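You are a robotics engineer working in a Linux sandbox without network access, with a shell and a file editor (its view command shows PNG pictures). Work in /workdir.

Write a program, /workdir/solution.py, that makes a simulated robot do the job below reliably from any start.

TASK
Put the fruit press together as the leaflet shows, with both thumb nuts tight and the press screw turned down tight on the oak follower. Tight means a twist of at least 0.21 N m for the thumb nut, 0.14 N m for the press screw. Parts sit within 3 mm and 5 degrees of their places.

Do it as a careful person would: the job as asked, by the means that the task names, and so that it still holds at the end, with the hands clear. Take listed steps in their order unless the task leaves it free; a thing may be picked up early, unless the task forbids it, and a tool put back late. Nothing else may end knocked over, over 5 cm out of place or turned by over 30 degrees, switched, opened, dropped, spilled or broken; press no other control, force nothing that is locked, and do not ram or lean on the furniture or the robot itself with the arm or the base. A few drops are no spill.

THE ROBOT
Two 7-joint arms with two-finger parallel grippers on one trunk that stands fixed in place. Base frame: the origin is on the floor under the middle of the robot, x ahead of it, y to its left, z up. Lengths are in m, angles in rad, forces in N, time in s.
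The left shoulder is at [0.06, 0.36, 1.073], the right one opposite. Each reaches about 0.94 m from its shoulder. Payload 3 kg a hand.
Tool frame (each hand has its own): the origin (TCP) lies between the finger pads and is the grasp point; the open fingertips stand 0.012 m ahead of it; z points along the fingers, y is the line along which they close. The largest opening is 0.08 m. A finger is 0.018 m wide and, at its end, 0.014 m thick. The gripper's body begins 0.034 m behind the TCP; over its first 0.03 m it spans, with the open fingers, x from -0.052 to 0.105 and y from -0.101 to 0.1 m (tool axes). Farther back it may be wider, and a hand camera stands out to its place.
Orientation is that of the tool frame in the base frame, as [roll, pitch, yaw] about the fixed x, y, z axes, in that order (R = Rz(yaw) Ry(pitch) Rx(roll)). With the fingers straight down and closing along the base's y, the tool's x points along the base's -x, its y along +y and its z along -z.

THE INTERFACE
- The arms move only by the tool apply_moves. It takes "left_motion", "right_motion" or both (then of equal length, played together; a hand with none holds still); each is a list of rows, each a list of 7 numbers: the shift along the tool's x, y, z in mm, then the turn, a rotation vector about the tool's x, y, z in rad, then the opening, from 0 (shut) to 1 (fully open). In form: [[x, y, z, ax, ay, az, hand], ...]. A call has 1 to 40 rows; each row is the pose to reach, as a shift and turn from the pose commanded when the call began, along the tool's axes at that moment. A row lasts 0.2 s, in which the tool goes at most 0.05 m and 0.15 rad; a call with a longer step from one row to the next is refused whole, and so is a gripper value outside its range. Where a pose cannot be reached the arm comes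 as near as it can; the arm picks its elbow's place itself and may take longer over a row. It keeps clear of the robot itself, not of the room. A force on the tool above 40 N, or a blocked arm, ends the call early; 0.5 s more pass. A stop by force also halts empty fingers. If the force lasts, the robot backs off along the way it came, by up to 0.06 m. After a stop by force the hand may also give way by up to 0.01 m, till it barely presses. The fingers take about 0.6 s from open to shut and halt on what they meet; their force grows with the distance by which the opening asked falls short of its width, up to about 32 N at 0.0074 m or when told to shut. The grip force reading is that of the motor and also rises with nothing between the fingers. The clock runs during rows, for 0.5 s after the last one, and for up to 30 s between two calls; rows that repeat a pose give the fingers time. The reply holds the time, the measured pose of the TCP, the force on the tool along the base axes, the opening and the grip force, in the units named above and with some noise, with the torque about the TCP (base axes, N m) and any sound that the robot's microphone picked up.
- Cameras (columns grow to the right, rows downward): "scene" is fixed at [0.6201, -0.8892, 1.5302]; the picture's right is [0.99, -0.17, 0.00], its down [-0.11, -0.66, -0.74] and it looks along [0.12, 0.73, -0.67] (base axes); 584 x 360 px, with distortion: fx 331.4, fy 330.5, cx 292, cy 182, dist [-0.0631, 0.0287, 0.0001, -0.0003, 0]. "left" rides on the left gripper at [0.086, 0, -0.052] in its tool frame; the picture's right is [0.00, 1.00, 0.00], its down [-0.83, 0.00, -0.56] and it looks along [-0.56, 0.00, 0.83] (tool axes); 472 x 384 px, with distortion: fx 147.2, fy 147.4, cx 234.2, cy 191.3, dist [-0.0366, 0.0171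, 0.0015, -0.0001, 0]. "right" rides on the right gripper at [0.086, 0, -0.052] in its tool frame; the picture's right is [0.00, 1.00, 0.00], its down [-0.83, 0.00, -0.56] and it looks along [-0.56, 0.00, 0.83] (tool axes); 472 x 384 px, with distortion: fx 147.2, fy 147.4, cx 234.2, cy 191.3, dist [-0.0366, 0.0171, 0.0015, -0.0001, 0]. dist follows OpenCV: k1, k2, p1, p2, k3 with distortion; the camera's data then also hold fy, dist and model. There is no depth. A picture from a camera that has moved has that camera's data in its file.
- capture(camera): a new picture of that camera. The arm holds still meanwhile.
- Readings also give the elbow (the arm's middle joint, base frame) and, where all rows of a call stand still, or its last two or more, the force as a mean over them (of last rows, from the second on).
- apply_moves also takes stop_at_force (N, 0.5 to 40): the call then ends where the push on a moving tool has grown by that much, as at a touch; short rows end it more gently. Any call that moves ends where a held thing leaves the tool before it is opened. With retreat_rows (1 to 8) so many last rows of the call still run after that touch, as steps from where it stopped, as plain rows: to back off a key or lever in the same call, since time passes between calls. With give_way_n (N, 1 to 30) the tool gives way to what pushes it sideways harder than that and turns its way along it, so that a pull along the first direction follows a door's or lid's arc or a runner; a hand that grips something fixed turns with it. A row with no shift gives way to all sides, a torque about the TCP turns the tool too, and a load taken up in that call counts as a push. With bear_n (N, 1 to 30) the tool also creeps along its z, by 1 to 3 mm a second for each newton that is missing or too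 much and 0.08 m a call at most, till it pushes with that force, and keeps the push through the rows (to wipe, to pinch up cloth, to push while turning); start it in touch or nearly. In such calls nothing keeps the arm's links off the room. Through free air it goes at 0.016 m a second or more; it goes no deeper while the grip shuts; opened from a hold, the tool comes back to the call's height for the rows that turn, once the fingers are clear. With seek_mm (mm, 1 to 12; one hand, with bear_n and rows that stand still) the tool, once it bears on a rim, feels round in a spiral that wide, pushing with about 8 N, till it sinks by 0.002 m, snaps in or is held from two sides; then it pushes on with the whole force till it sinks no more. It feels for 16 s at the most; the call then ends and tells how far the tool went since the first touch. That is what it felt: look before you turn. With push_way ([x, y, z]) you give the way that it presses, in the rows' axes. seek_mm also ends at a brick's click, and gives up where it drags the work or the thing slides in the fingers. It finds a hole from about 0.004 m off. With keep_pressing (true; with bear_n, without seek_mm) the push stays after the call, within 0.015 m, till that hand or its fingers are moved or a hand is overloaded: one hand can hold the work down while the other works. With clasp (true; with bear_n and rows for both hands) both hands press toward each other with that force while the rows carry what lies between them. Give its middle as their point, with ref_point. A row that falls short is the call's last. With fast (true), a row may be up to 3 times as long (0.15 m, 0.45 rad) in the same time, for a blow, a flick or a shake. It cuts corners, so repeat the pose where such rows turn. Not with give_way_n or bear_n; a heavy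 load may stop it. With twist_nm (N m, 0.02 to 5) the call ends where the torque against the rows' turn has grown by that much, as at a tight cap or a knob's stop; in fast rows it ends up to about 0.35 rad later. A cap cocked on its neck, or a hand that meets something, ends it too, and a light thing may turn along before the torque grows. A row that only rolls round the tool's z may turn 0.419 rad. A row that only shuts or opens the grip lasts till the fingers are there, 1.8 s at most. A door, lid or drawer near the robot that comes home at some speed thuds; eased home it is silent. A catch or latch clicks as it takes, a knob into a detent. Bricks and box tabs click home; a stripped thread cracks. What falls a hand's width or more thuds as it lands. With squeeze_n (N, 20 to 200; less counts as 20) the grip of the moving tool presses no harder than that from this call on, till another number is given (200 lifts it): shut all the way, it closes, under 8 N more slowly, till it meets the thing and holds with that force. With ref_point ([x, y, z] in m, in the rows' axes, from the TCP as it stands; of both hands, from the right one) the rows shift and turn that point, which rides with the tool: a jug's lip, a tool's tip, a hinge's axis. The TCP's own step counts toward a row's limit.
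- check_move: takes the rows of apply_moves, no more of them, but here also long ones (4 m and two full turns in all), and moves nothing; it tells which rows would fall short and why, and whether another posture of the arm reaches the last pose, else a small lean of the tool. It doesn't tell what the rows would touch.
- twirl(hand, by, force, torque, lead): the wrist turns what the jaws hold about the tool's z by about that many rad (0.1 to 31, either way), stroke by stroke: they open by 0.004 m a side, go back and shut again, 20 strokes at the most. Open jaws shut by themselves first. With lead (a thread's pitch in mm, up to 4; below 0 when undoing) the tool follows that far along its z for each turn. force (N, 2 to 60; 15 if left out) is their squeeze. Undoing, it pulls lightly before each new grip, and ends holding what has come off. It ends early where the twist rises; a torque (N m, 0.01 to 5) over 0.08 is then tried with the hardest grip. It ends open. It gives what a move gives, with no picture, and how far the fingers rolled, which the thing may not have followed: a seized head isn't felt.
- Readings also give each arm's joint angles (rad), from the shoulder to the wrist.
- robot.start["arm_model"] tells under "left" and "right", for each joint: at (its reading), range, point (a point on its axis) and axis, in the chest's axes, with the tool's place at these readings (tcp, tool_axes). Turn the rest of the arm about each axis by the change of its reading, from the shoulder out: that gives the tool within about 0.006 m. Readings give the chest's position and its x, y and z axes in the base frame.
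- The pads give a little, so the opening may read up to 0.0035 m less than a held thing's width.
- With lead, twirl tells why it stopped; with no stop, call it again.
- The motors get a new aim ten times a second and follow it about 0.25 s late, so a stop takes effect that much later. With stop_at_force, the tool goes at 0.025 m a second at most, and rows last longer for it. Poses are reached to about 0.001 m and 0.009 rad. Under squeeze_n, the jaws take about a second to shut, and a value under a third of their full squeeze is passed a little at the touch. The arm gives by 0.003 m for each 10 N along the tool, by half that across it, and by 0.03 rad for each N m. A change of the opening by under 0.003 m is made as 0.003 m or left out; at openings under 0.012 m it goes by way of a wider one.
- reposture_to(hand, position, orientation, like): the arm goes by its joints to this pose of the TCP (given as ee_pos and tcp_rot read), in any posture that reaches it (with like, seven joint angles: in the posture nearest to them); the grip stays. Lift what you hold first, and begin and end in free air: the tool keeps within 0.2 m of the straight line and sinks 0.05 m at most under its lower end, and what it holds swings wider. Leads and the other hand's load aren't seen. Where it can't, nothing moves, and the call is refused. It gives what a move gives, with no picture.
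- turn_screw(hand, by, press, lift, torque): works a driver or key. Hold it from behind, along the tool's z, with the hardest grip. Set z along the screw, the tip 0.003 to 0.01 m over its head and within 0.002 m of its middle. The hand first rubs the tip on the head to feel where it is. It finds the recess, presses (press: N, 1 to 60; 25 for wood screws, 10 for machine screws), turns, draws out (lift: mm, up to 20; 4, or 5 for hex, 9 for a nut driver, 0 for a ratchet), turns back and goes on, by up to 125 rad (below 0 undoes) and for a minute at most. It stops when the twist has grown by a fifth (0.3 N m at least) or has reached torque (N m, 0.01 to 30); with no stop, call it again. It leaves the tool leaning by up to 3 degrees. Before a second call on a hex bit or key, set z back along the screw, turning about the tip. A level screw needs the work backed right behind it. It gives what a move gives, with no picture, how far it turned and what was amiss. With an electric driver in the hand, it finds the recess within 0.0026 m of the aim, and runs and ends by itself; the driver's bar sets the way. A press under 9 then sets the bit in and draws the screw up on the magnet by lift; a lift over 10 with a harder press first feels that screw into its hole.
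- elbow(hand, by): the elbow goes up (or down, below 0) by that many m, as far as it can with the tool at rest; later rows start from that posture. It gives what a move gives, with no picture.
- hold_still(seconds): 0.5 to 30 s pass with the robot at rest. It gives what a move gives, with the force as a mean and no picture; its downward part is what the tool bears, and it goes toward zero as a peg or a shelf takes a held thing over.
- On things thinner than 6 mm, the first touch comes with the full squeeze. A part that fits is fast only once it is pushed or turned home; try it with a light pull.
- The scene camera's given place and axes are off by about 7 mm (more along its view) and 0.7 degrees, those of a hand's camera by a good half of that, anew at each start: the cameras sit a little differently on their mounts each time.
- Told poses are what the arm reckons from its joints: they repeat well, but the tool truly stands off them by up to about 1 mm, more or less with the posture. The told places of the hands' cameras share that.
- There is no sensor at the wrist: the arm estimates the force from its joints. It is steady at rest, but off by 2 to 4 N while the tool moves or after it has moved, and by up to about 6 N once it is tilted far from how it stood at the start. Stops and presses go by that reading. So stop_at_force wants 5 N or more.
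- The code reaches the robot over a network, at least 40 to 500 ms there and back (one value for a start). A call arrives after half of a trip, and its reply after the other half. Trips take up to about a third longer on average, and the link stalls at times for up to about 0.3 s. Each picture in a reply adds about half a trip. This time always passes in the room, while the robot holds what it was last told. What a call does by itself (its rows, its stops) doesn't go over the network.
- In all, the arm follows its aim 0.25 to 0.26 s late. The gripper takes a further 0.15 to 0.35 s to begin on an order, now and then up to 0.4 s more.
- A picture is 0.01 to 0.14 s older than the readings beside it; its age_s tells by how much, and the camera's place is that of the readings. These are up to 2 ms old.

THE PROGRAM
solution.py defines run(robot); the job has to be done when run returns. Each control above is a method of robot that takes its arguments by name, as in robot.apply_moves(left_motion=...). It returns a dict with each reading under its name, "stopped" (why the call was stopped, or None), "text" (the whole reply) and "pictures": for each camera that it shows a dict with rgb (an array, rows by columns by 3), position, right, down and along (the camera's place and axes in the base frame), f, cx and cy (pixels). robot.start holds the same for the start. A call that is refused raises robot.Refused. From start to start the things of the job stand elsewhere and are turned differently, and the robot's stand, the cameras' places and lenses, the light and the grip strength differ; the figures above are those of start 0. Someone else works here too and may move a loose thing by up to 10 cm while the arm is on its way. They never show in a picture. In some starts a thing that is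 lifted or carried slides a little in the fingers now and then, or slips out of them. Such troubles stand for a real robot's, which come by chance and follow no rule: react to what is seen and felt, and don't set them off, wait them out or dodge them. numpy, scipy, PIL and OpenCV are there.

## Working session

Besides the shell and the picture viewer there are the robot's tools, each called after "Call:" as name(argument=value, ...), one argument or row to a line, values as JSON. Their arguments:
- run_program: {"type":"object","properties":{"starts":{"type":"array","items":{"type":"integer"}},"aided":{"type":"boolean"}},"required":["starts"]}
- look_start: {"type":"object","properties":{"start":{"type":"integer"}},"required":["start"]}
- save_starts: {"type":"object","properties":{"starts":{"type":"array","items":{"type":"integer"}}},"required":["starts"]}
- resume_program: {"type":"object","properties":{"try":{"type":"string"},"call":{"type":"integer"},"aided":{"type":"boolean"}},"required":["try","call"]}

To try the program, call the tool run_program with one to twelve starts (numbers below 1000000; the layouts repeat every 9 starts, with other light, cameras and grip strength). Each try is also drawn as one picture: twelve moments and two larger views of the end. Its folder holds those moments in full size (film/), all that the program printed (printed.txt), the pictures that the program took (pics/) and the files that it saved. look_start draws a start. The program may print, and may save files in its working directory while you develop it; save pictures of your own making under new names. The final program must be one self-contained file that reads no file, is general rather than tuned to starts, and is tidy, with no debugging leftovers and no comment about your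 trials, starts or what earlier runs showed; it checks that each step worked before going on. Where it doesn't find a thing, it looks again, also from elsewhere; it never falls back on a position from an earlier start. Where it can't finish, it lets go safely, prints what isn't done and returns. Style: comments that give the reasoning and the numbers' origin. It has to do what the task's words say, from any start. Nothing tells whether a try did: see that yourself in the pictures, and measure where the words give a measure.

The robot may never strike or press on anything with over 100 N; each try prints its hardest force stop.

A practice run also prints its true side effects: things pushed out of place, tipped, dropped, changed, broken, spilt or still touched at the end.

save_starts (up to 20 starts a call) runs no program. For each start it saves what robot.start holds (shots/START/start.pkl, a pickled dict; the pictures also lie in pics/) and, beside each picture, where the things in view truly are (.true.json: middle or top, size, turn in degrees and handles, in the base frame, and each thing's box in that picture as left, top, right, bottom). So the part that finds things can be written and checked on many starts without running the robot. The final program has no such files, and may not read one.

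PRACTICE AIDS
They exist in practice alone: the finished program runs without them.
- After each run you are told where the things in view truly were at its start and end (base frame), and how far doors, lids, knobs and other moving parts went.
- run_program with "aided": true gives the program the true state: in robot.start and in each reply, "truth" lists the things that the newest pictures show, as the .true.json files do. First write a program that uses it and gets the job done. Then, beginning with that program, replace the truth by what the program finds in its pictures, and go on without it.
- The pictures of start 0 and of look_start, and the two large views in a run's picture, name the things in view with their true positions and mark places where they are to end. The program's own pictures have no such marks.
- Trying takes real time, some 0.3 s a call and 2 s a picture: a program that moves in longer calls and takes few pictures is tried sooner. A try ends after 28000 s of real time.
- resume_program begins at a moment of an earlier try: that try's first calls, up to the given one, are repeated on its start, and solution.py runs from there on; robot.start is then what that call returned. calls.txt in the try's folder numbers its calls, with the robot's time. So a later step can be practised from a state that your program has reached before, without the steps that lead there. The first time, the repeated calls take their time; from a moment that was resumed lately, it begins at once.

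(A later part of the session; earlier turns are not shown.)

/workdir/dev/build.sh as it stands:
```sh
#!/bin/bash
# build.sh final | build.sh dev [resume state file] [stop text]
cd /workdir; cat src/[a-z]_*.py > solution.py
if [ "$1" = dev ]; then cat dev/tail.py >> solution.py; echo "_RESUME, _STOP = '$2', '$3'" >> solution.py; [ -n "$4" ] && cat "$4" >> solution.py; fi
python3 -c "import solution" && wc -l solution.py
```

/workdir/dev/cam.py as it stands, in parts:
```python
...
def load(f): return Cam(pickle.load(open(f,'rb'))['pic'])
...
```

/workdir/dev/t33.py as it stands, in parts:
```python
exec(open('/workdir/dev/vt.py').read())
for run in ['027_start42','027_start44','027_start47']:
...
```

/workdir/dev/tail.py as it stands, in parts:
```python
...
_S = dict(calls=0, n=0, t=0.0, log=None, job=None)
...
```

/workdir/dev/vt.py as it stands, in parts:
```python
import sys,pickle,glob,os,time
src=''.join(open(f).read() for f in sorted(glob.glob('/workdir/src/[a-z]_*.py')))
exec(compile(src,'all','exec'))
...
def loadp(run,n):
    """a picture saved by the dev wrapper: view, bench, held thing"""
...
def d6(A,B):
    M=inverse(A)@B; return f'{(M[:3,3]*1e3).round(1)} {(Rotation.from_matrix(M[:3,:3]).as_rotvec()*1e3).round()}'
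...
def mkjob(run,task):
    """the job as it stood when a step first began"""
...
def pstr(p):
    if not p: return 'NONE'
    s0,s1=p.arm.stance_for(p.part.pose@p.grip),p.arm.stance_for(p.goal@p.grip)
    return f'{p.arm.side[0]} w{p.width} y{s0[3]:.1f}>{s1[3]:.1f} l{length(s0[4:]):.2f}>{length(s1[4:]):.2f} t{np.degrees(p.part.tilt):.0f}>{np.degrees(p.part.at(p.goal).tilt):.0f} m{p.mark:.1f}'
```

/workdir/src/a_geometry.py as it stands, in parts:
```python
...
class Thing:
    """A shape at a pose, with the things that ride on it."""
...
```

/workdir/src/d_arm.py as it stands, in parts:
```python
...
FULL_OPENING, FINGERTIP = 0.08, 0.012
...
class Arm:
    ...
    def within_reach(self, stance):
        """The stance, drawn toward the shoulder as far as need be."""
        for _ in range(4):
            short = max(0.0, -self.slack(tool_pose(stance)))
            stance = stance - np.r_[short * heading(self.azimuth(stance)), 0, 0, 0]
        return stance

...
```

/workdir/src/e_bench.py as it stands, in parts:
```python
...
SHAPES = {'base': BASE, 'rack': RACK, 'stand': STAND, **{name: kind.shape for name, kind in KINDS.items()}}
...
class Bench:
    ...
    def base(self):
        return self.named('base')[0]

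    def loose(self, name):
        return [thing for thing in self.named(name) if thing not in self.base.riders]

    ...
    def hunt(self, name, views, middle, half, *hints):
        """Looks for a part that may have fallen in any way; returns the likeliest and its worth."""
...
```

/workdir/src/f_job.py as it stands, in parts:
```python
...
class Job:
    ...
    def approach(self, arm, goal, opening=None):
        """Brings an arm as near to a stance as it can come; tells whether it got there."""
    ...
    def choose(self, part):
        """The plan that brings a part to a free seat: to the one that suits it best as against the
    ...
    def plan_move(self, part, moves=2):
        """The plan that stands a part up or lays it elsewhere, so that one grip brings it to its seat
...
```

```bash
cd /workdir; export OMP_NUM_THREADS=1; cat > /tmp/eq.py <<'EOF'
import sys
exec(open('/workdir/dev/vt.py').read().replace('/workdir/src/',sys.argv[1]))
run='033_start51'
vs=sorted(int(f[-7:-3]) for f in glob.glob(f'/workdir/runs/{run}/v*.pk'))
ns=[n for n in vs if n<=88][-3:]
L=[loadp(run,n) for n in ns]; views=[l[0] for l in L]; b=L[-1][1]
name,pose,w,middle,half,hints=pickle.load(open(f'/workdir/runs/{run}/h0088.pk','rb'))
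t,w2=b.hunt(name,views,middle,half,*[Thing(name,SHAPES[name],h) for h in hints])
print(t.middle,w2,w,d6(pose,t.pose))
job=mkjob(run,'stave 5')
for p in job.bench.loose('stave')[:3]: print(pstr(job.choose(p)), pstr(job.plan_move(p)))
EOF
python3 /tmp/eq.py /workdir/src/ & python3 /tmp/eq.py /workdir/src_bak_033/; wait
```

```text
[0.7663 0.241  0.8006] 0.6815035431376856 0.683450229734857 [-0.2  0.3  0. ] [0. 0. 3.]
l w0.012 y-1.8>-3.0 l0.45>0.45 t0>0 m1.9 l w0.032 y-0.2>-0.5 l0.30>0.30 t0>0 m1.5
l w0.012 y-1.8>-3.0 l0.45>0.45 t0>0 m1.9 l w0.012 y-1.8>-0.5 l0.10>0.10 t0>0 m1.5
r w0.012 y1.6>2.1 l0.00>0.00 t0>0 m3.0 r w0.012 y1.6>0.5 l0.10>0.10 t0>0 m1.5
[0.7663 0.241  0.8006] 0.6815035431376856 0.683450229734857 [-0.2  0.3  0. ] [0. 0. 3.]
l w0.012 y-1.8>-3.0 l0.45>0.45 t0>0 m1.9 l w0.032 y-0.2>-0.5 l0.30>0.30 t0>0 m1.5
l w0.012 y-1.8>-3.0 l0.45>0.45 t0>0 m1.9 l w0.012 y-1.8>-0.5 l0.10>0.10 t0>0 m1.5
r w0.012 y1.6>2.1 l0.00>0.00 t0>0 m3.0 r w0.012 y1.6>0.5 l0.10>0.10 t0>0 m1.5
```

Call:
run_program(
  starts=[60,61,62,63,64,65,66,67,68,69,70,71],
)

```text
start 60: the program ran to its end; ended at 1509 s after 407 calls; force stops 0; side effects: none; picture: runs/034_start60/film.png
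truly, at the start (base frame, m): press base middle [0.773, -0.078, 0.843], turned -95.0 degrees; pierced drain disc middle [0.908, 0.356, 0.748], turned -85.0 degrees; basket stave middle [0.664, 0.262, 0.8], turned -102.0 degrees; basket stave middle [0.651, 0.202, 0.8], turned -102.0 degrees; basket stave middle [0.715, 0.251, 0.8], turned -102.0 degrees; basket stave middle [0.702, 0.191, 0.8], turned -102.0 degrees; basket stave middle [0.766, 0.24, 0.8], turned -102.0 degrees; basket stave middle [0.753, 0.18, 0.8], turned -102.0 degrees; basket stave middle [0.661, -0.289, 0.8], turned -90.0 degrees; basket stave middle [0.66, -0.351, 0.8], turned -90.0 degrees; basket stave middle [0.713, -0.289, 0.8], turned -90.0 degrees; basket stave middle [0.712, -0.351, 0.8], turned -90.0 degrees; basket stave middle [0.765, -0.289, 0.8], turned -90.0 degrees; black hoop middle [0.904, 0.18, 0.75], turned -92.0 degrees; oak follower middle [0.869, -0.316, 0.799], turned -88.0 degrees; red crossbar middle [0.856, -0.448, 0.753], turned -1.0 degrees
truly, at the end (base frame, m): press base middle [0.673, -0.065, 0.843], turned -93.0 degrees; basket stave middle [0.623, -0.081, 0.822], turned -77.0 degrees; basket stave middle [0.674, -0.131, 0.822], turned -11.0 degrees; basket stave middle [0.642, -0.114, 0.822], turned -44.0 degrees; basket stave middle [0.682, 0.0, 0.822], turned -175.0 degrees; basket stave middle [0.718, -0.007, 0.822], turned -28.0 degrees; basket stave middle [0.647, -0.014, 0.822], turned 38.0 degrees; basket stave middle [0.741, -0.104, 0.822], turned -125.0 degrees; basket stave middle [0.753, -0.069, 0.822], turned -93.0 degrees; basket stave middle [0.711, -0.127, 0.823], turned -158.0 degrees; basket stave middle [0.625, -0.044, 0.822], turned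 -109.0 degrees; basket stave middle [0.745, -0.033, 0.822], turned -60.0 degrees; black hoop middle [0.687, -0.066, 0.868], turned -95.0 degrees; oak follower middle [0.688, -0.066, 0.847], turned -61.0 degrees; red crossbar middle [0.687, -0.066, 0.925], turned -93.0 degrees; spacer sleeve middle [0.681, -0.191, 0.876], turned -116.0 degrees
put in stave 9 of 11: the stave slipped out of the fingers
put in sleeve 2 of 2: the sleeve slipped out of the fingers
put in thumb nut 1 of 2: the thumb nut has been moved
tighten thumb nut 2 of 2: the thumb nut is not tight on its seat

start 61: the program ran to its end; ended at 1427 s after 351 calls; force stops 0; side effects: none; picture: runs/034_start61/film.png
truly, at the start (base frame, m): press base middle [0.74, -0.011, 0.843], turned -92.0 degrees; pierced drain disc middle [0.892, 0.417, 0.748], turned -84.0 degrees; basket stave middle [0.632, 0.252, 0.8], turned -76.0 degrees; basket stave middle [0.647, 0.191, 0.8], turned -76.0 degrees; basket stave middle [0.683, 0.264, 0.8], turned -76.0 degrees; basket stave middle [0.697, 0.204, 0.8], turned -76.0 degrees; basket stave middle [0.733, 0.276, 0.8], turned -76.0 degrees; basket stave middle [0.748, 0.216, 0.8], turned -76.0 degrees; basket stave middle [0.621, -0.216, 0.8], turned -91.0 degrees; basket stave middle [0.62, -0.278, 0.8], turned -91.0 degrees; basket stave middle [0.673, -0.217, 0.8], turned -91.0 degrees; basket stave middle [0.672, -0.279, 0.8], turned -91.0 degrees; basket stave middle [0.725, -0.218, 0.8], turned -91.0 degrees; black hoop middle [0.922, 0.246, 0.75], turned -82.0 degrees; oak follower middle [0.828, -0.247, 0.799], turned -84.0 degrees; red crossbar middle [0.783, -0.412, 0.753], turned 3.0 degrees
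truly, at the end (base frame, m): press base middle [0.659, -0.016, 0.843], turned -94.0 degrees; basket stave middle [0.627, -0.064, 0.822], turned -44.0 degrees; basket stave middle [0.668, 0.049, 0.822], turned 5.0 degrees; basket stave middle [0.609, -0.031, 0.822], turned -77.0 degrees; basket stave middle [0.66, -0.082, 0.822], turned -11.0 degrees; basket stave middle [0.727, -0.056, 0.822], turned -126.0 degrees; basket stave middle [0.73, 0.014, 0.823], turned -61.0 degrees; basket stave middle [0.739, -0.021, 0.822], turned -93.0 degrees; basket stave middle [0.697, -0.079, 0.822], turned -159.0 degrees; basket stave middle [0.611, 0.006, 0.822], turned -110.0 degrees; basket stave middle [0.633, 0.035, 0.822], turned -143.0 degrees; black hoop middle [0.673, -0.018, 0.868], turned -99.0 degrees; oak follower middle [0.673, -0.017, 0.847], turned -87.0 degrees; red crossbar middle [0.674, -0.016, 0.925], turned 86.0 degrees; spacer sleeve middle [0.681, 0.107, 0.876], turned -131.0 degrees; spacer sleeve middle [0.665, -0.142, 0.876], turned -116.0 degrees
tighten thumb nut 1 of 2: the thumb nut is not tight on its seat

start 62: the program ran to its end; ended at 1288 s after 350 calls; force stops 1, the hardest at 45 N; side effects: none; picture: runs/034_start62/film.png
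truly, at the start (base frame, m): press base middle [0.807, 0.118, 0.843], turned -78.0 degrees; pierced drain disc middle [0.854, 0.593, 0.748], turned -104.0 degrees; basket stave middle [0.587, 0.35, 0.8], turned -75.0 degrees; basket stave middle [0.603, 0.29, 0.8], turned -75.0 degrees; basket stave middle [0.637, 0.363, 0.8], turned -75.0 degrees; basket stave middle [0.653, 0.303, 0.8], turned -75.0 degrees; basket stave middle [0.688, 0.376, 0.8], turned -75.0 degrees; basket stave middle [0.703, 0.316, 0.8], turned -75.0 degrees; basket stave middle [0.711, -0.115, 0.8], turned -101.0 degrees; basket stave middle [0.698, -0.176, 0.8], turned -101.0 degrees; basket stave middle [0.762, -0.125, 0.8], turned -101.0 degrees; basket stave middle [0.749, -0.186, 0.8], turned -101.0 degrees; basket stave middle [0.813, -0.136, 0.8], turned -101.0 degrees; black hoop middle [0.848, 0.404, 0.75], turned -84.0 degrees; oak follower middle [0.92, -0.119, 0.799], turned -83.0 degrees; red crossbar middle [0.819, -0.279, 0.753], turned 9.0 degrees
truly, at the end (base frame, m): press base middle [0.665, 0.103, 0.843], turned -75.0 degrees; basket stave middle [0.69, 0.172, 0.822], turned -9.0 degrees; basket stave middle [0.623, 0.072, 0.822], turned -58.0 degrees; basket stave middle [0.742, 0.088, 0.822], turned -107.0 degrees; basket stave middle [0.721, 0.057, 0.822], turned -139.0 degrees; basket stave middle [0.743, 0.125, 0.822], turned -75.0 degrees; basket stave middle [0.723, 0.156, 0.822], turned -42.0 degrees; basket stave middle [0.687, 0.042, 0.823], turned -173.0 degrees; basket stave middle [0.624, 0.143, 0.822], turned -124.0 degrees; basket stave middle [0.653, 0.168, 0.822], turned -157.0 degrees; basket stave middle [0.613, 0.108, 0.822], turned -91.0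 degrees; basket stave middle [0.651, 0.048, 0.822], turned 155.0 degrees; black hoop middle [0.679, 0.108, 0.868], turned -127.0 degrees; oak follower middle [0.679, 0.108, 0.847], turned -23.0 degrees; red crossbar middle [0.679, 0.108, 0.925], turned 106.0 degrees; spacer sleeve middle [0.646, 0.228, 0.876], turned -128.0 degrees
tighten thumb nut 1 of 2: the thumb nut is not tight on its seat

start 63: the program ran to its end; ended at 1332 s after 345 calls; force stops 0; side effects: none; picture: runs/034_start63/film.png
truly, at the start (base frame, m): press base middle [0.753, -0.043, 0.843], turned -81.0 degrees; pierced drain disc middle [0.91, 0.425, 0.748], turned -96.0 degrees; basket stave middle [0.627, 0.29, 0.8], turned -99.0 degrees; basket stave middle [0.616, 0.228, 0.8], turned -99.0 degrees; basket stave middle [0.678, 0.281, 0.8], turned -99.0 degrees; basket stave middle [0.668, 0.22, 0.8], turned -99.0 degrees; basket stave middle [0.729, 0.273, 0.8], turned -99.0 degrees; basket stave middle [0.719, 0.211, 0.8], turned -99.0 degrees; basket stave middle [0.631, -0.271, 0.8], turned -84.0 degrees; basket stave middle [0.638, -0.333, 0.8], turned -84.0 degrees; basket stave middle [0.683, -0.265, 0.8], turned -84.0 degrees; basket stave middle [0.689, -0.327, 0.8], turned -84.0 degrees; basket stave middle [0.734, -0.26, 0.8], turned -84.0 degrees; black hoop middle [0.88, 0.216, 0.75], turned -91.0 degrees; oak follower middle [0.87, -0.297, 0.799], turned -83.0 degrees; red crossbar middle [0.838, -0.424, 0.753], turned 0.0 degrees
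truly, at the end (base frame, m): press base middle [0.653, -0.031, 0.843], turned -76.0 degrees; basket stave middle [0.729, -0.049, 0.822], turned -109.0 degrees; basket stave middle [0.679, 0.036, 0.823], turned -11.0 degrees; basket stave middle [0.61, -0.061, 0.822], turned -59.0 degrees; basket stave middle [0.642, 0.033, 0.822], turned -159.0 degrees; basket stave middle [0.637, -0.086, 0.822], turned -27.0 degrees; basket stave middle [0.673, -0.093, 0.822], turned 6.0 degrees; basket stave middle [0.731, -0.012, 0.822], turned -76.0 degrees; basket stave middle [0.601, -0.025, 0.822], turned -93.0 degrees; basket stave middle [0.712, 0.02, 0.822], turned -42.0 degrees; basket stave middle [0.613, 0.01, 0.822], turned -125.0 degrees; basket stave middle [0.708, -0.08, 0.822], turned -141.0 degrees; black hoop middle [0.667, -0.029, 0.868], turned -77.0 degrees; oak follower middle [0.667, -0.028, 0.847], turned -26.0 degrees; red crossbar middle [0.666, -0.028, 0.925], turned 104.0 degrees; spacer sleeve middle [0.637, 0.094, 0.876], turned -144.0 degrees

start 64: the program ran to its end; ended at 1401 s after 391 calls; force stops 0; side effects: none; picture: runs/034_start64/film.png
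truly, at the start (base frame, m): press base middle [0.758, 0.123, 0.843], turned -84.0 degrees; pierced drain disc middle [0.754, 0.598, 0.748], turned -82.0 degrees; basket stave middle [0.567, 0.366, 0.8], turned -59.0 degrees; basket stave middle [0.6, 0.313, 0.8], turned -59.0 degrees; basket stave middle [0.612, 0.393, 0.8], turned -59.0 degrees; basket stave middle [0.644, 0.34, 0.8], turned -59.0 degrees; basket stave middle [0.656, 0.42, 0.8], turned -59.0 degrees; basket stave middle [0.689, 0.367, 0.8], turned -59.0 degrees; basket stave middle [0.696, -0.117, 0.8], turned -74.0 degrees; basket stave middle [0.713, -0.176, 0.8], turned -74.0 degrees; basket stave middle [0.746, -0.102, 0.8], turned -74.0 degrees; basket stave middle [0.763, -0.162, 0.8], turned -74.0 degrees; basket stave middle [0.796, -0.088, 0.8], turned -74.0 degrees; black hoop middle [0.832, 0.402, 0.75], turned -82.0 degrees; oak follower middle [0.912, -0.121, 0.799], turned -79.0 degrees; red crossbar middle [0.882, -0.241, 0.753], turned 5.0 degrees
truly, at the end (base frame, m): press base middle [0.649, 0.109, 0.843], turned -85.0 degrees; basket stave middle [0.729, 0.116, 0.822], turned -85.0 degrees; basket stave middle [0.625, 0.056, 0.822], turned -35.0 degrees; basket stave middle [0.602, 0.086, 0.822], turned -68.0 degrees; basket stave middle [0.715, 0.151, 0.822], turned -52.0 degrees; basket stave middle [0.722, 0.08, 0.822], turned -117.0 degrees; basket stave middle [0.696, 0.053, 0.822], turned -150.0 degrees; basket stave middle [0.648, 0.174, 0.822], turned 13.0 degrees; basket stave middle [0.616, 0.156, 0.822], turned -134.0 degrees; basket stave middle [0.66, 0.044, 0.822], turned 177.0 degrees; black hoop middle [0.663, 0.11, 0.867], turned -138.0 degrees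; oak follower middle [0.663, 0.11, 0.847], turned -28.0 degrees; red crossbar middle [0.663, 0.109, 0.925], turned -85.0 degrees; spacer sleeve middle [0.675, -0.015, 0.876], turned -135.0 degrees; thumb nut middle [0.651, 0.234, 0.938], turned -74.0 degrees; thumb nut middle [0.675, -0.015, 0.938], turned 156.0 degrees

start 65: the program ran to its end; ended at 1347 s after 390 calls; force stops 0; side effects: none; picture: runs/034_start65/film.png
truly, at the start (base frame, m): press base middle [0.804, 0.026, 0.843], turned -98.0 degrees; pierced drain disc middle [0.838, 0.467, 0.748], turned -77.0 degrees; basket stave middle [0.615, 0.343, 0.8], turned -107.0 degrees; basket stave middle [0.598, 0.284, 0.8], turned -107.0 degrees; basket stave middle [0.665, 0.328, 0.8], turned -107.0 degrees; basket stave middle [0.648, 0.269, 0.8], turned -107.0 degrees; basket stave middle [0.715, 0.313, 0.8], turned -107.0 degrees; basket stave middle [0.697, 0.254, 0.8], turned -107.0 degrees; basket stave middle [0.657, -0.208, 0.8], turned -85.0 degrees; basket stave middle [0.662, -0.27, 0.8], turned -85.0 degrees; basket stave middle [0.709, -0.204, 0.8], turned -85.0 degrees; basket stave middle [0.714, -0.266, 0.8], turned -85.0 degrees; basket stave middle [0.761, -0.2, 0.8], turned -85.0 degrees; black hoop middle [0.857, 0.306, 0.75], turned -86.0 degrees; oak follower middle [0.91, -0.221, 0.799], turned -94.0 degrees; red crossbar middle [0.878, -0.343, 0.753], turned 9.0 degrees
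truly, at the end (base frame, m): press base middle [0.666, 0.01, 0.843], turned -107.0 degrees; basket stave middle [0.723, -0.044, 0.822], turned -139.0 degrees; basket stave middle [0.614, 0.007, 0.822], turned -90.0 degrees; basket stave middle [0.652, -0.054, 0.822], turned -25.0 degrees; basket stave middle [0.624, -0.029, 0.822], turned -58.0 degrees; basket stave middle [0.689, 0.072, 0.822], turned -8.0 degrees; basket stave middle [0.688, -0.059, 0.822], turned -172.0 degrees; basket stave middle [0.743, -0.013, 0.822], turned -107.0 degrees; basket stave middle [0.652, 0.067, 0.822], turned -155.0 degrees; basket stave middle [0.743, 0.024, 0.823], turned -73.0 degrees; black hoop middle [0.68, 0.006, 0.868], turned -108.0 degrees; oak follower middle [0.679, 0.006, 0.847], turned -6.0 degrees; red crossbar middle [0.68, 0.006, 0.925], turned -107.0 degrees; spacer sleeve middle [0.644, -0.113, 0.876], turned -160.0 degrees; spacer sleeve middle [0.715, 0.126, 0.876], turned -129.0 degrees; thumb nut middle [0.644, -0.113, 0.938], turned -114.0 degrees

start 66: the program ran to its end; ended at 1425 s after 416 calls; force stops 0; side effects: none; picture: runs/034_start66/film.png
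truly, at the start (base frame, m): press base middle [0.814, -0.13, 0.843], turned -95.0 degrees; pierced drain disc middle [0.942, 0.291, 0.748], turned -99.0 degrees; basket stave middle [0.664, 0.158, 0.8], turned -97.0 degrees; basket stave middle [0.657, 0.096, 0.8], turned -97.0 degrees; basket stave middle [0.715, 0.152, 0.8], turned -97.0 degrees; basket stave middle [0.708, 0.09, 0.8], turned -97.0 degrees; basket stave middle [0.767, 0.146, 0.8], turned -97.0 degrees; basket stave middle [0.76, 0.084, 0.8], turned -97.0 degrees; basket stave middle [0.62, -0.374, 0.8], turned -100.0 degrees; basket stave middle [0.609, -0.435, 0.8], turned -100.0 degrees; basket stave middle [0.671, -0.383, 0.8], turned -100.0 degrees; basket stave middle [0.66, -0.444, 0.8], turned -100.0 degrees; basket stave middle [0.722, -0.393, 0.8], turned -100.0 degrees; black hoop middle [0.897, 0.11, 0.75], turned -97.0 degrees; oak follower middle [0.867, -0.418, 0.799], turned -96.0 degrees; red crossbar middle [0.698, -0.532, 0.753], turned -7.0 degrees
truly, at the end (base frame, m): press base middle [0.653, -0.108, 0.843], turned -93.0 degrees; basket stave middle [0.603, -0.124, 0.822], turned -77.0 degrees; basket stave middle [0.654, -0.174, 0.822], turned -11.0 degrees; basket stave middle [0.621, -0.156, 0.822], turned -44.0 degrees; basket stave middle [0.661, -0.043, 0.822], turned 5.0 degrees; basket stave middle [0.698, -0.05, 0.822], turned -27.0 degrees; basket stave middle [0.627, -0.056, 0.822], turned 38.0 degrees; basket stave middle [0.72, -0.147, 0.823], turned -125.0 degrees; basket stave middle [0.733, -0.112, 0.822], turned -93.0 degrees; basket stave middle [0.691, -0.17, 0.822], turned -159.0 degrees; basket stave middle [0.605, -0.086, 0.822], turned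 -110.0 degrees; basket stave middle [0.724, -0.076, 0.822], turned -60.0 degrees; black hoop middle [0.666, -0.109, 0.868], turned -114.0 degrees; oak follower middle [0.667, -0.109, 0.847], turned -54.0 degrees; red crossbar middle [0.667, -0.109, 0.925], turned 87.0 degrees; spacer sleeve middle [0.674, 0.016, 0.876], turned -147.0 degrees

start 67: the program ran to its end; ended at 1369 s after 372 calls; force stops 1, the hardest at 40 N; side effects: none; picture: runs/034_start67/film.png
truly, at the start (base frame, m): press base middle [0.765, 0.011, 0.843], turned -79.0 degrees; pierced drain disc middle [0.849, 0.514, 0.748], turned -107.0 degrees; basket stave middle [0.611, 0.319, 0.8], turned -82.0 degrees; basket stave middle [0.62, 0.258, 0.8], turned -82.0 degrees; basket stave middle [0.662, 0.327, 0.8], turned -82.0 degrees; basket stave middle [0.671, 0.265, 0.8], turned -82.0 degrees; basket stave middle [0.714, 0.334, 0.8], turned -82.0 degrees; basket stave middle [0.723, 0.273, 0.8], turned -82.0 degrees; basket stave middle [0.652, -0.209, 0.8], turned -83.0 degrees; basket stave middle [0.659, -0.27, 0.8], turned -83.0 degrees; basket stave middle [0.704, -0.202, 0.8], turned -83.0 degrees; basket stave middle [0.711, -0.264, 0.8], turned -83.0 degrees; basket stave middle [0.755, -0.196, 0.8], turned -83.0 degrees; black hoop middle [0.873, 0.304, 0.75], turned -95.0 degrees; oak follower middle [0.86, -0.212, 0.799], turned -83.0 degrees; red crossbar middle [0.772, -0.336, 0.753], turned 8.0 degrees
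truly, at the end (base frame, m): press base middle [0.664, 0.002, 0.843], turned -74.0 degrees; basket stave middle [0.623, -0.029, 0.822], turned -58.0 degrees; basket stave middle [0.687, -0.059, 0.822], turned 8.0 degrees; basket stave middle [0.742, 0.025, 0.822], turned -74.0 degrees; basket stave middle [0.688, 0.071, 0.822], turned -7.0 degrees; basket stave middle [0.742, -0.013, 0.822], turned -107.0 degrees; basket stave middle [0.651, -0.054, 0.822], turned -25.0 degrees; basket stave middle [0.721, -0.043, 0.823], turned -138.0 degrees; basket stave middle [0.612, 0.006, 0.822], turned -91.0 degrees; basket stave middle [0.722, 0.056, 0.822], turned -41.0 degrees; basket stave middle [0.651, 0.066, 0.822], turned -155.0 degrees; black hoop middle [0.679, 0.006, 0.868], turned -107.0 degrees; oak follower middle [0.679, 0.006, 0.847], turned -21.0 degrees; red crossbar middle [0.678, 0.006, 0.925], turned 107.0 degrees; spacer sleeve middle [0.714, -0.113, 0.876], turned -150.0 degrees; thumb nut middle [0.643, 0.126, 0.938], turned -44.0 degrees
put in stave 3 of 11: the stave slipped out of the fingers

start 68: the program ran to its end; ended at 1655 s after 457 calls; force stops 1, the hardest at 40 N; side effects: none; picture: runs/034_start68/film.png
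truly, at the start (base frame, m): press base middle [0.779, -0.075, 0.843], turned -103.0 degrees; pierced drain disc middle [0.908, 0.369, 0.748], turned -105.0 degrees; basket stave middle [0.633, 0.207, 0.8], turned -83.0 degrees; basket stave middle [0.64, 0.146, 0.8], turned -83.0 degrees; basket stave middle [0.684, 0.213, 0.8], turned -83.0 degrees; basket stave middle [0.692, 0.152, 0.8], turned -83.0 degrees; basket stave middle [0.736, 0.219, 0.8], turned -83.0 degrees; basket stave middle [0.743, 0.158, 0.8], turned -83.0 degrees; basket stave middle [0.635, -0.312, 0.8], turned -96.0 degrees; basket stave middle [0.628, -0.374, 0.8], turned -96.0 degrees; basket stave middle [0.686, -0.318, 0.8], turned -96.0 degrees; basket stave middle [0.679, -0.38, 0.8], turned -96.0 degrees; basket stave middle [0.738, -0.324, 0.8], turned -96.0 degrees; black hoop middle [0.883, 0.201, 0.75], turned -88.0 degrees; oak follower middle [0.913, -0.334, 0.799], turned -92.0 degrees; red crossbar middle [0.798, -0.454, 0.753], turned -3.0 degrees
truly, at the end (base frame, m): press base middle [0.677, -0.067, 0.843], turned -106.0 degrees; basket stave middle [0.664, -0.131, 0.822], turned -24.0 degrees; basket stave middle [0.754, -0.089, 0.822], turned -106.0 degrees; basket stave middle [0.636, -0.106, 0.822], turned -57.0 degrees; basket stave middle [0.664, -0.011, 0.822], turned 25.0 degrees; basket stave middle [0.625, -0.071, 0.822], turned -90.0 degrees; basket stave middle [0.701, -0.006, 0.822], turned -8.0 degrees; basket stave middle [0.735, -0.121, 0.822], turned -139.0 degrees; basket stave middle [0.754, -0.053, 0.822], turned -74.0 degrees; basket stave middle [0.734, -0.022, 0.822], turned -40.0 degrees; basket stave middle [0.635, -0.035, 0.822], turned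 -123.0 degrees; basket stave middle [0.701, -0.136, 0.822], turned -172.0 degrees; black hoop middle [0.691, -0.071, 0.867], turned -58.0 degrees; oak follower middle [0.691, -0.071, 0.847], turned -48.0 degrees; red crossbar middle [0.691, -0.071, 0.925], turned 74.0 degrees; spacer sleeve middle [0.656, -0.191, 0.876], turned -128.0 degrees
put in crossbar 1 of 1: the crossbar has been moved

start 69: the program ran to its end; ended at 1292 s after 347 calls; force stops 0; side effects: none; picture: runs/034_start69/film.png
truly, at the start (base frame, m): press base middle [0.773, -0.078, 0.843], turned -95.0 degrees; pierced drain disc middle [0.908, 0.356, 0.748], turned -85.0 degrees; basket stave middle [0.664, 0.262, 0.8], turned -102.0 degrees; basket stave middle [0.651, 0.202, 0.8], turned -102.0 degrees; basket stave middle [0.715, 0.251, 0.8], turned -102.0 degrees; basket stave middle [0.702, 0.191, 0.8], turned -102.0 degrees; basket stave middle [0.766, 0.24, 0.8], turned -102.0 degrees; basket stave middle [0.753, 0.18, 0.8], turned -102.0 degrees; basket stave middle [0.661, -0.289, 0.8], turned -90.0 degrees; basket stave middle [0.66, -0.351, 0.8], turned -90.0 degrees; basket stave middle [0.713, -0.289, 0.8], turned -90.0 degrees; basket stave middle [0.712, -0.351, 0.8], turned -90.0 degrees; basket stave middle [0.765, -0.289, 0.8], turned -90.0 degrees; black hoop middle [0.904, 0.18, 0.75], turned -92.0 degrees; oak follower middle [0.869, -0.316, 0.799], turned -88.0 degrees; red crossbar middle [0.856, -0.448, 0.753], turned -1.0 degrees
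truly, at the end (base frame, m): press base middle [0.672, -0.066, 0.843], turned -94.0 degrees; basket stave middle [0.622, -0.082, 0.822], turned -78.0 degrees; basket stave middle [0.673, -0.132, 0.822], turned -12.0 degrees; basket stave middle [0.64, -0.114, 0.822], turned -45.0 degrees; basket stave middle [0.682, -0.001, 0.822], turned -175.0 degrees; basket stave middle [0.718, -0.009, 0.822], turned -28.0 degrees; basket stave middle [0.647, -0.015, 0.822], turned 38.0 degrees; basket stave middle [0.74, -0.107, 0.822], turned -127.0 degrees; basket stave middle [0.752, -0.072, 0.822], turned -94.0 degrees; basket stave middle [0.71, -0.13, 0.823], turned -159.0 degrees; basket stave middle [0.625, -0.045, 0.822], turned -110.0 degrees; basket stave middle [0.744, -0.038, 0.823], turned -61.0 degrees; black hoop middle [0.687, -0.068, 0.868], turned -95.0 degrees; oak follower middle [0.687, -0.069, 0.847], turned -62.0 degrees; red crossbar middle [0.686, -0.068, 0.925], turned -94.0 degrees; spacer sleeve middle [0.678, -0.192, 0.876], turned -117.0 degrees

start 70: the program ran to its end; ended at 1375 s after 366 calls; force stops 0; side effects: none; picture: runs/034_start70/film.png
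truly, at the start (base frame, m): press base middle [0.74, -0.011, 0.843], turned -92.0 degrees; pierced drain disc middle [0.892, 0.417, 0.748], turned -84.0 degrees; basket stave middle [0.632, 0.252, 0.8], turned -76.0 degrees; basket stave middle [0.647, 0.191, 0.8], turned -76.0 degrees; basket stave middle [0.683, 0.264, 0.8], turned -76.0 degrees; basket stave middle [0.697, 0.204, 0.8], turned -76.0 degrees; basket stave middle [0.733, 0.276, 0.8], turned -76.0 degrees; basket stave middle [0.748, 0.216, 0.8], turned -76.0 degrees; basket stave middle [0.621, -0.216, 0.8], turned -91.0 degrees; basket stave middle [0.62, -0.278, 0.8], turned -91.0 degrees; basket stave middle [0.673, -0.217, 0.8], turned -91.0 degrees; basket stave middle [0.672, -0.279, 0.8], turned -91.0 degrees; basket stave middle [0.725, -0.218, 0.8], turned -91.0 degrees; black hoop middle [0.922, 0.246, 0.75], turned -82.0 degrees; oak follower middle [0.828, -0.247, 0.799], turned -84.0 degrees; red crossbar middle [0.783, -0.412, 0.753], turned 3.0 degrees
truly, at the end (base frame, m): press base middle [0.66, -0.017, 0.843], turned -94.0 degrees; basket stave middle [0.628, -0.064, 0.822], turned -45.0 degrees; basket stave middle [0.67, 0.048, 0.822], turned 5.0 degrees; basket stave middle [0.61, -0.031, 0.822], turned -78.0 degrees; basket stave middle [0.661, -0.082, 0.822], turned -12.0 degrees; basket stave middle [0.728, -0.057, 0.822], turned -127.0 degrees; basket stave middle [0.733, 0.014, 0.822], turned -61.0 degrees; basket stave middle [0.74, -0.023, 0.822], turned -94.0 degrees; basket stave middle [0.698, -0.08, 0.822], turned -159.0 degrees; basket stave middle [0.613, 0.005, 0.822], turned -111.0 degrees; basket stave middle [0.635, 0.035, 0.822], turned -143.0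 degrees; black hoop middle [0.675, -0.018, 0.867], turned -100.0 degrees; oak follower middle [0.676, -0.018, 0.847], turned -88.0 degrees; red crossbar middle [0.674, -0.018, 0.925], turned 86.0 degrees; spacer sleeve middle [0.666, -0.142, 0.876], turned -138.0 degrees; thumb nut middle [0.684, 0.107, 0.938], turned -114.0 degrees
put in stave 3 of 11: the stave slipped out of the fingers

start 71: the program ran to its end; ended at 1295 s after 347 calls; force stops 0; side effects: none; picture: runs/034_start71/film.png
truly, at the start (base frame, m): press base middle [0.807, 0.117, 0.843], turned -78.0 degrees; pierced drain disc middle [0.854, 0.593, 0.748], turned -104.0 degrees; basket stave middle [0.587, 0.35, 0.8], turned -75.0 degrees; basket stave middle [0.603, 0.29, 0.8], turned -75.0 degrees; basket stave middle [0.638, 0.363, 0.8], turned -75.0 degrees; basket stave middle [0.653, 0.303, 0.8], turned -75.0 degrees; basket stave middle [0.688, 0.376, 0.8], turned -75.0 degrees; basket stave middle [0.704, 0.316, 0.8], turned -75.0 degrees; basket stave middle [0.711, -0.115, 0.8], turned -102.0 degrees; basket stave middle [0.698, -0.176, 0.8], turned -102.0 degrees; basket stave middle [0.762, -0.126, 0.8], turned -102.0 degrees; basket stave middle [0.749, -0.186, 0.8], turned -102.0 degrees; basket stave middle [0.813, -0.136, 0.8], turned -102.0 degrees; black hoop middle [0.848, 0.403, 0.75], turned -84.0 degrees; oak follower middle [0.92, -0.12, 0.799], turned -83.0 degrees; red crossbar middle [0.819, -0.28, 0.753], turned 9.0 degrees
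truly, at the end (base frame, m): press base middle [0.665, 0.102, 0.843], turned -75.0 degrees; basket stave middle [0.623, 0.072, 0.822], turned -59.0 degrees; basket stave middle [0.741, 0.085, 0.823], turned -107.0 degrees; basket stave middle [0.721, 0.055, 0.822], turned -140.0 degrees; basket stave middle [0.743, 0.122, 0.822], turned -75.0 degrees; basket stave middle [0.724, 0.154, 0.822], turned -43.0 degrees; basket stave middle [0.687, 0.04, 0.822], turned -173.0 degrees; basket stave middle [0.625, 0.143, 0.822], turned -124.0 degrees; basket stave middle [0.614, 0.108, 0.822], turned -92.0 degrees; basket stave middle [0.65, 0.047, 0.822], turned 154.0 degrees; black hoop middle [0.678, 0.106, 0.868], turned -127.0 degrees; oak follower middle [0.678, 0.106, 0.847], turned -23.0 degrees; red crossbar middle [0.679, 0.106, 0.925], turned 105.0 degrees; spacer sleeve middle [0.648, 0.226, 0.876], turned -127.0 degrees; spacer sleeve middle [0.712, -0.015, 0.876], turned -144.0 degrees; thumb nut middle [0.648, 0.227, 0.938], turned -112.0 degrees
```

```bash
cd /workdir; ls runs/034_start62 runs/034_start62/film; ls runs/034_start62/pics | tail -4; head -40 runs/034_start62/calls.txt | cut -c1-200; for s in 62 67 68; do echo == $s; grep -n -i -E "40 N|above|limit" runs/034_start$s/calls.txt | cut -c1-220 | head -5; done; tail -16 runs/034_start62/calls.txt | cut -c1-220
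```

```text
runs/034_start62:
calls.txt
film
film.png
pics
printed.txt
solution.py

runs/034_start62/film:
00_0s.png
01_40s.png
02_89s.png
03_134s.png
04_196s.png
05_275s.png
06_341s.png
07_477s.png
08_690s.png
09_951s.png
10_1088s.png
11_1288s.png
383_left.json
383_left.png
388_left.json
388_left.png
1 2.1 s apply_moves
2 2.2 s capture
3 4.7 s apply_moves
4 4.7 s capture
5 6.8 s apply_moves
6 11.8 s apply_moves
7 11.8 s capture
8 14.9 s apply_moves
9 14.9 s capture
10 18.4 s apply_moves
11 18.5 s capture
12 21.8 s apply_moves
13 21.8 s capture
14 26.3 s apply_moves
15 26.4 s capture
16 28.9 s apply_moves
17 33.6 s apply_moves
18 33.6 s capture
19 36.7 s apply_moves
20 36.8 s capture
21 40.2 s apply_moves
22 40.3 s capture
23 43.6 s apply_moves
24 43.6 s capture
25 48.0 s apply_moves
26 48.0 s capture
27 51.0 s apply_moves
28 55.6 s apply_moves
29 58.5 s apply_moves
30 59.8 s apply_moves
31 80.6 s apply_moves
32 89.2 s apply_moves
33 97.8 s apply_moves
34 100.4 s apply_moves
35 101.7 s apply_moves
36 103.1 s apply_moves
37 104.7 s apply_moves
38 104.7 s capture
39 108.7 s apply_moves
40 113.7 s apply_moves
== 62
== 67
== 68
335 1130.8 s apply_moves
336 1132.4 s apply_moves
337 1132.5 s capture
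338 1133.7 s apply_moves
339 1135.4 s apply_moves
340 1180.2 s twirl
341 1181.1 s apply_moves
342 1234.0 s twirl
343 1235.0 s apply_moves
344 1261.3 s twirl
345 1273.9 s twirl
346 1275.8 s apply_moves
347 1277.7 s apply_moves
348 1283.1 s apply_moves
349 1286.8 s apply_moves
350 1287.8 s apply_moves
```

```bash
cd /workdir; cp solution.py tmp/final_034.py; cp -r src src_bak_034; cat > dev/t35.py <<'EOF'
import cv2,glob,sys,numpy as np
ims=[];ims2=[]
for d in sorted(glob.glob(f'/workdir/runs/{sys.argv[1]}_start*')):
    f=sorted(glob.glob(d+'/pics/*.png'))[-1]; im=cv2.imread(f)[40:300,56:416].copy(); cv2.putText(im,d[-2:],(5,18),0,0.6,(0,255,255),2); ims.append(im)
    f=sorted(glob.glob(d+'/film/*.png'))[-1]; im=cv2.imread(f); im=cv2.resize(im,(480,296)); cv2.putText(im,d[-2:],(5,18),0,0.6,(0,255,255),2); ims2.append(im)
for l,n,c in (ims,'a',4),(ims2,'b',3):
    while len(l)%c: l.append(l[0]*0)
    cv2.imwrite(f'/workdir/tmp/{n}.png',np.vstack([np.hstack(l[i:i+c]) for i in range(0,len(l),c)]))
EOF
python3 dev/t35.py 034
```

```text
(no output)
```

View /workdir/tmp/a.png

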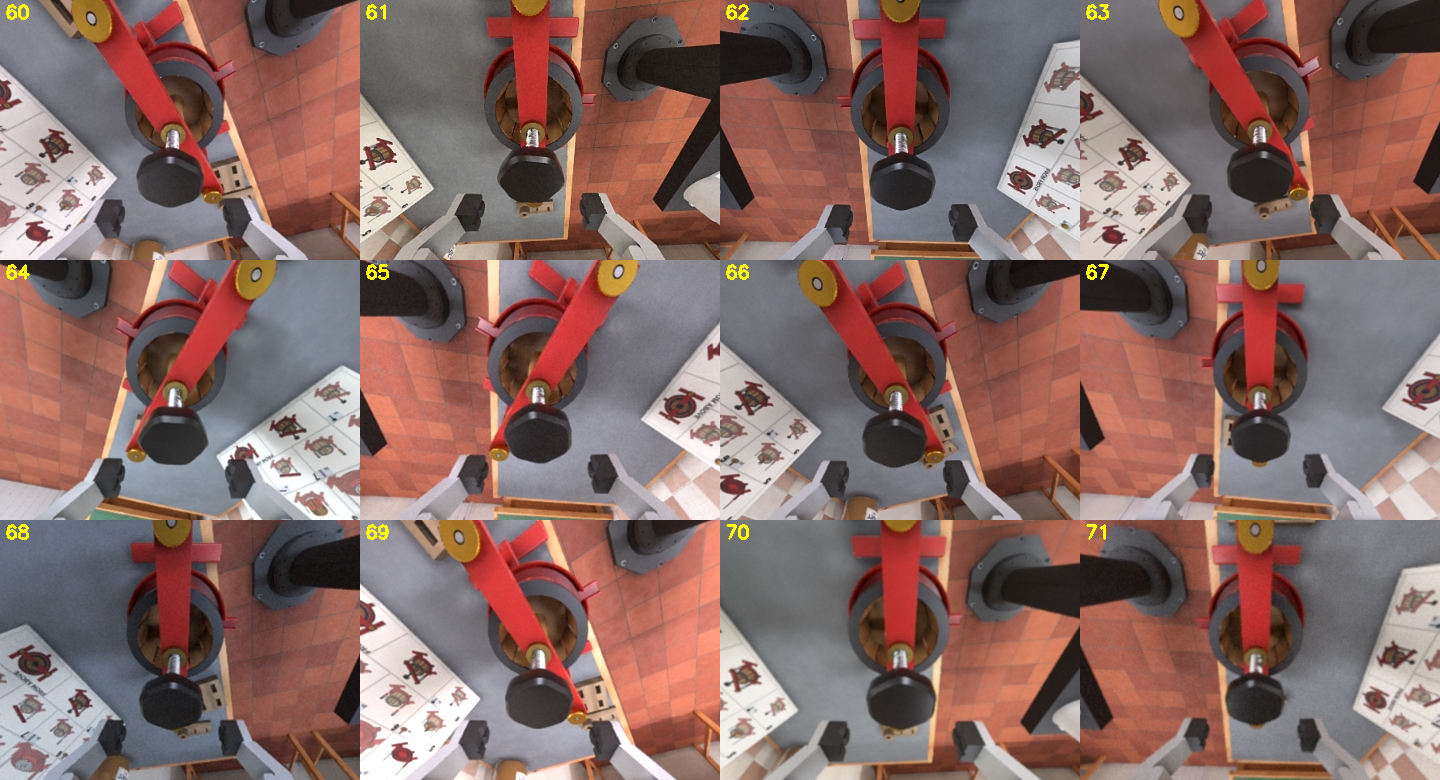

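View /workdir/tmp/b.png

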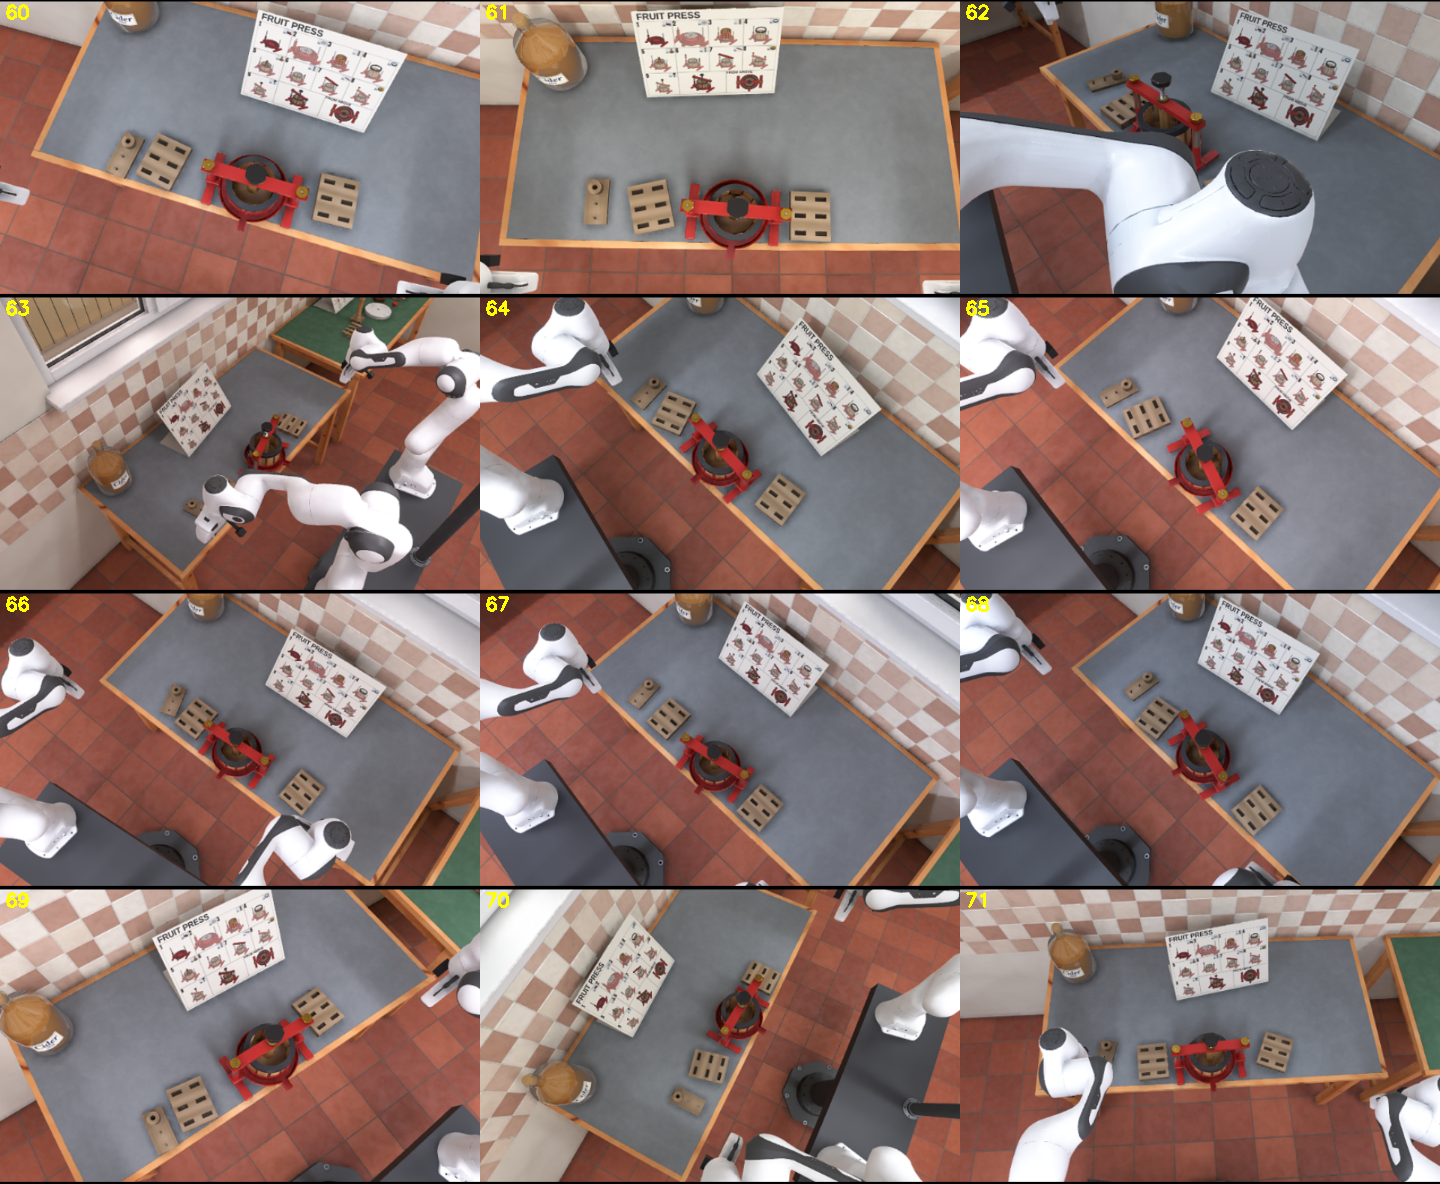

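```bash
cd /workdir; cat > dev/x5.py <<'EOF'
_run2 = run
def run(robot):
    _run2(robot)
    job = _S['job']; seen = {}
    try:
        for arm in job.arms:
            p = job.bench.base.place
            job.approach(arm, arm.within_reach(np.r_[p[0], p[1], job.bench.height + 0.36, 0, 0, 0]), FULL_OPENING)
            t = robot.capture(camera=arm.side).get('truth')
            print(arm.side, [x for x in (t if isinstance(t, list) else [t]) if any(k in str(x) for k in ('nut', 'screw', 'disc'))] if isinstance(t, list) else str(t)[:300])
    except Exception as e: print('inspect', e)
EOF
dev/build.sh dev "" "" dev/x5.py
```

```text
2189 solution.py
```

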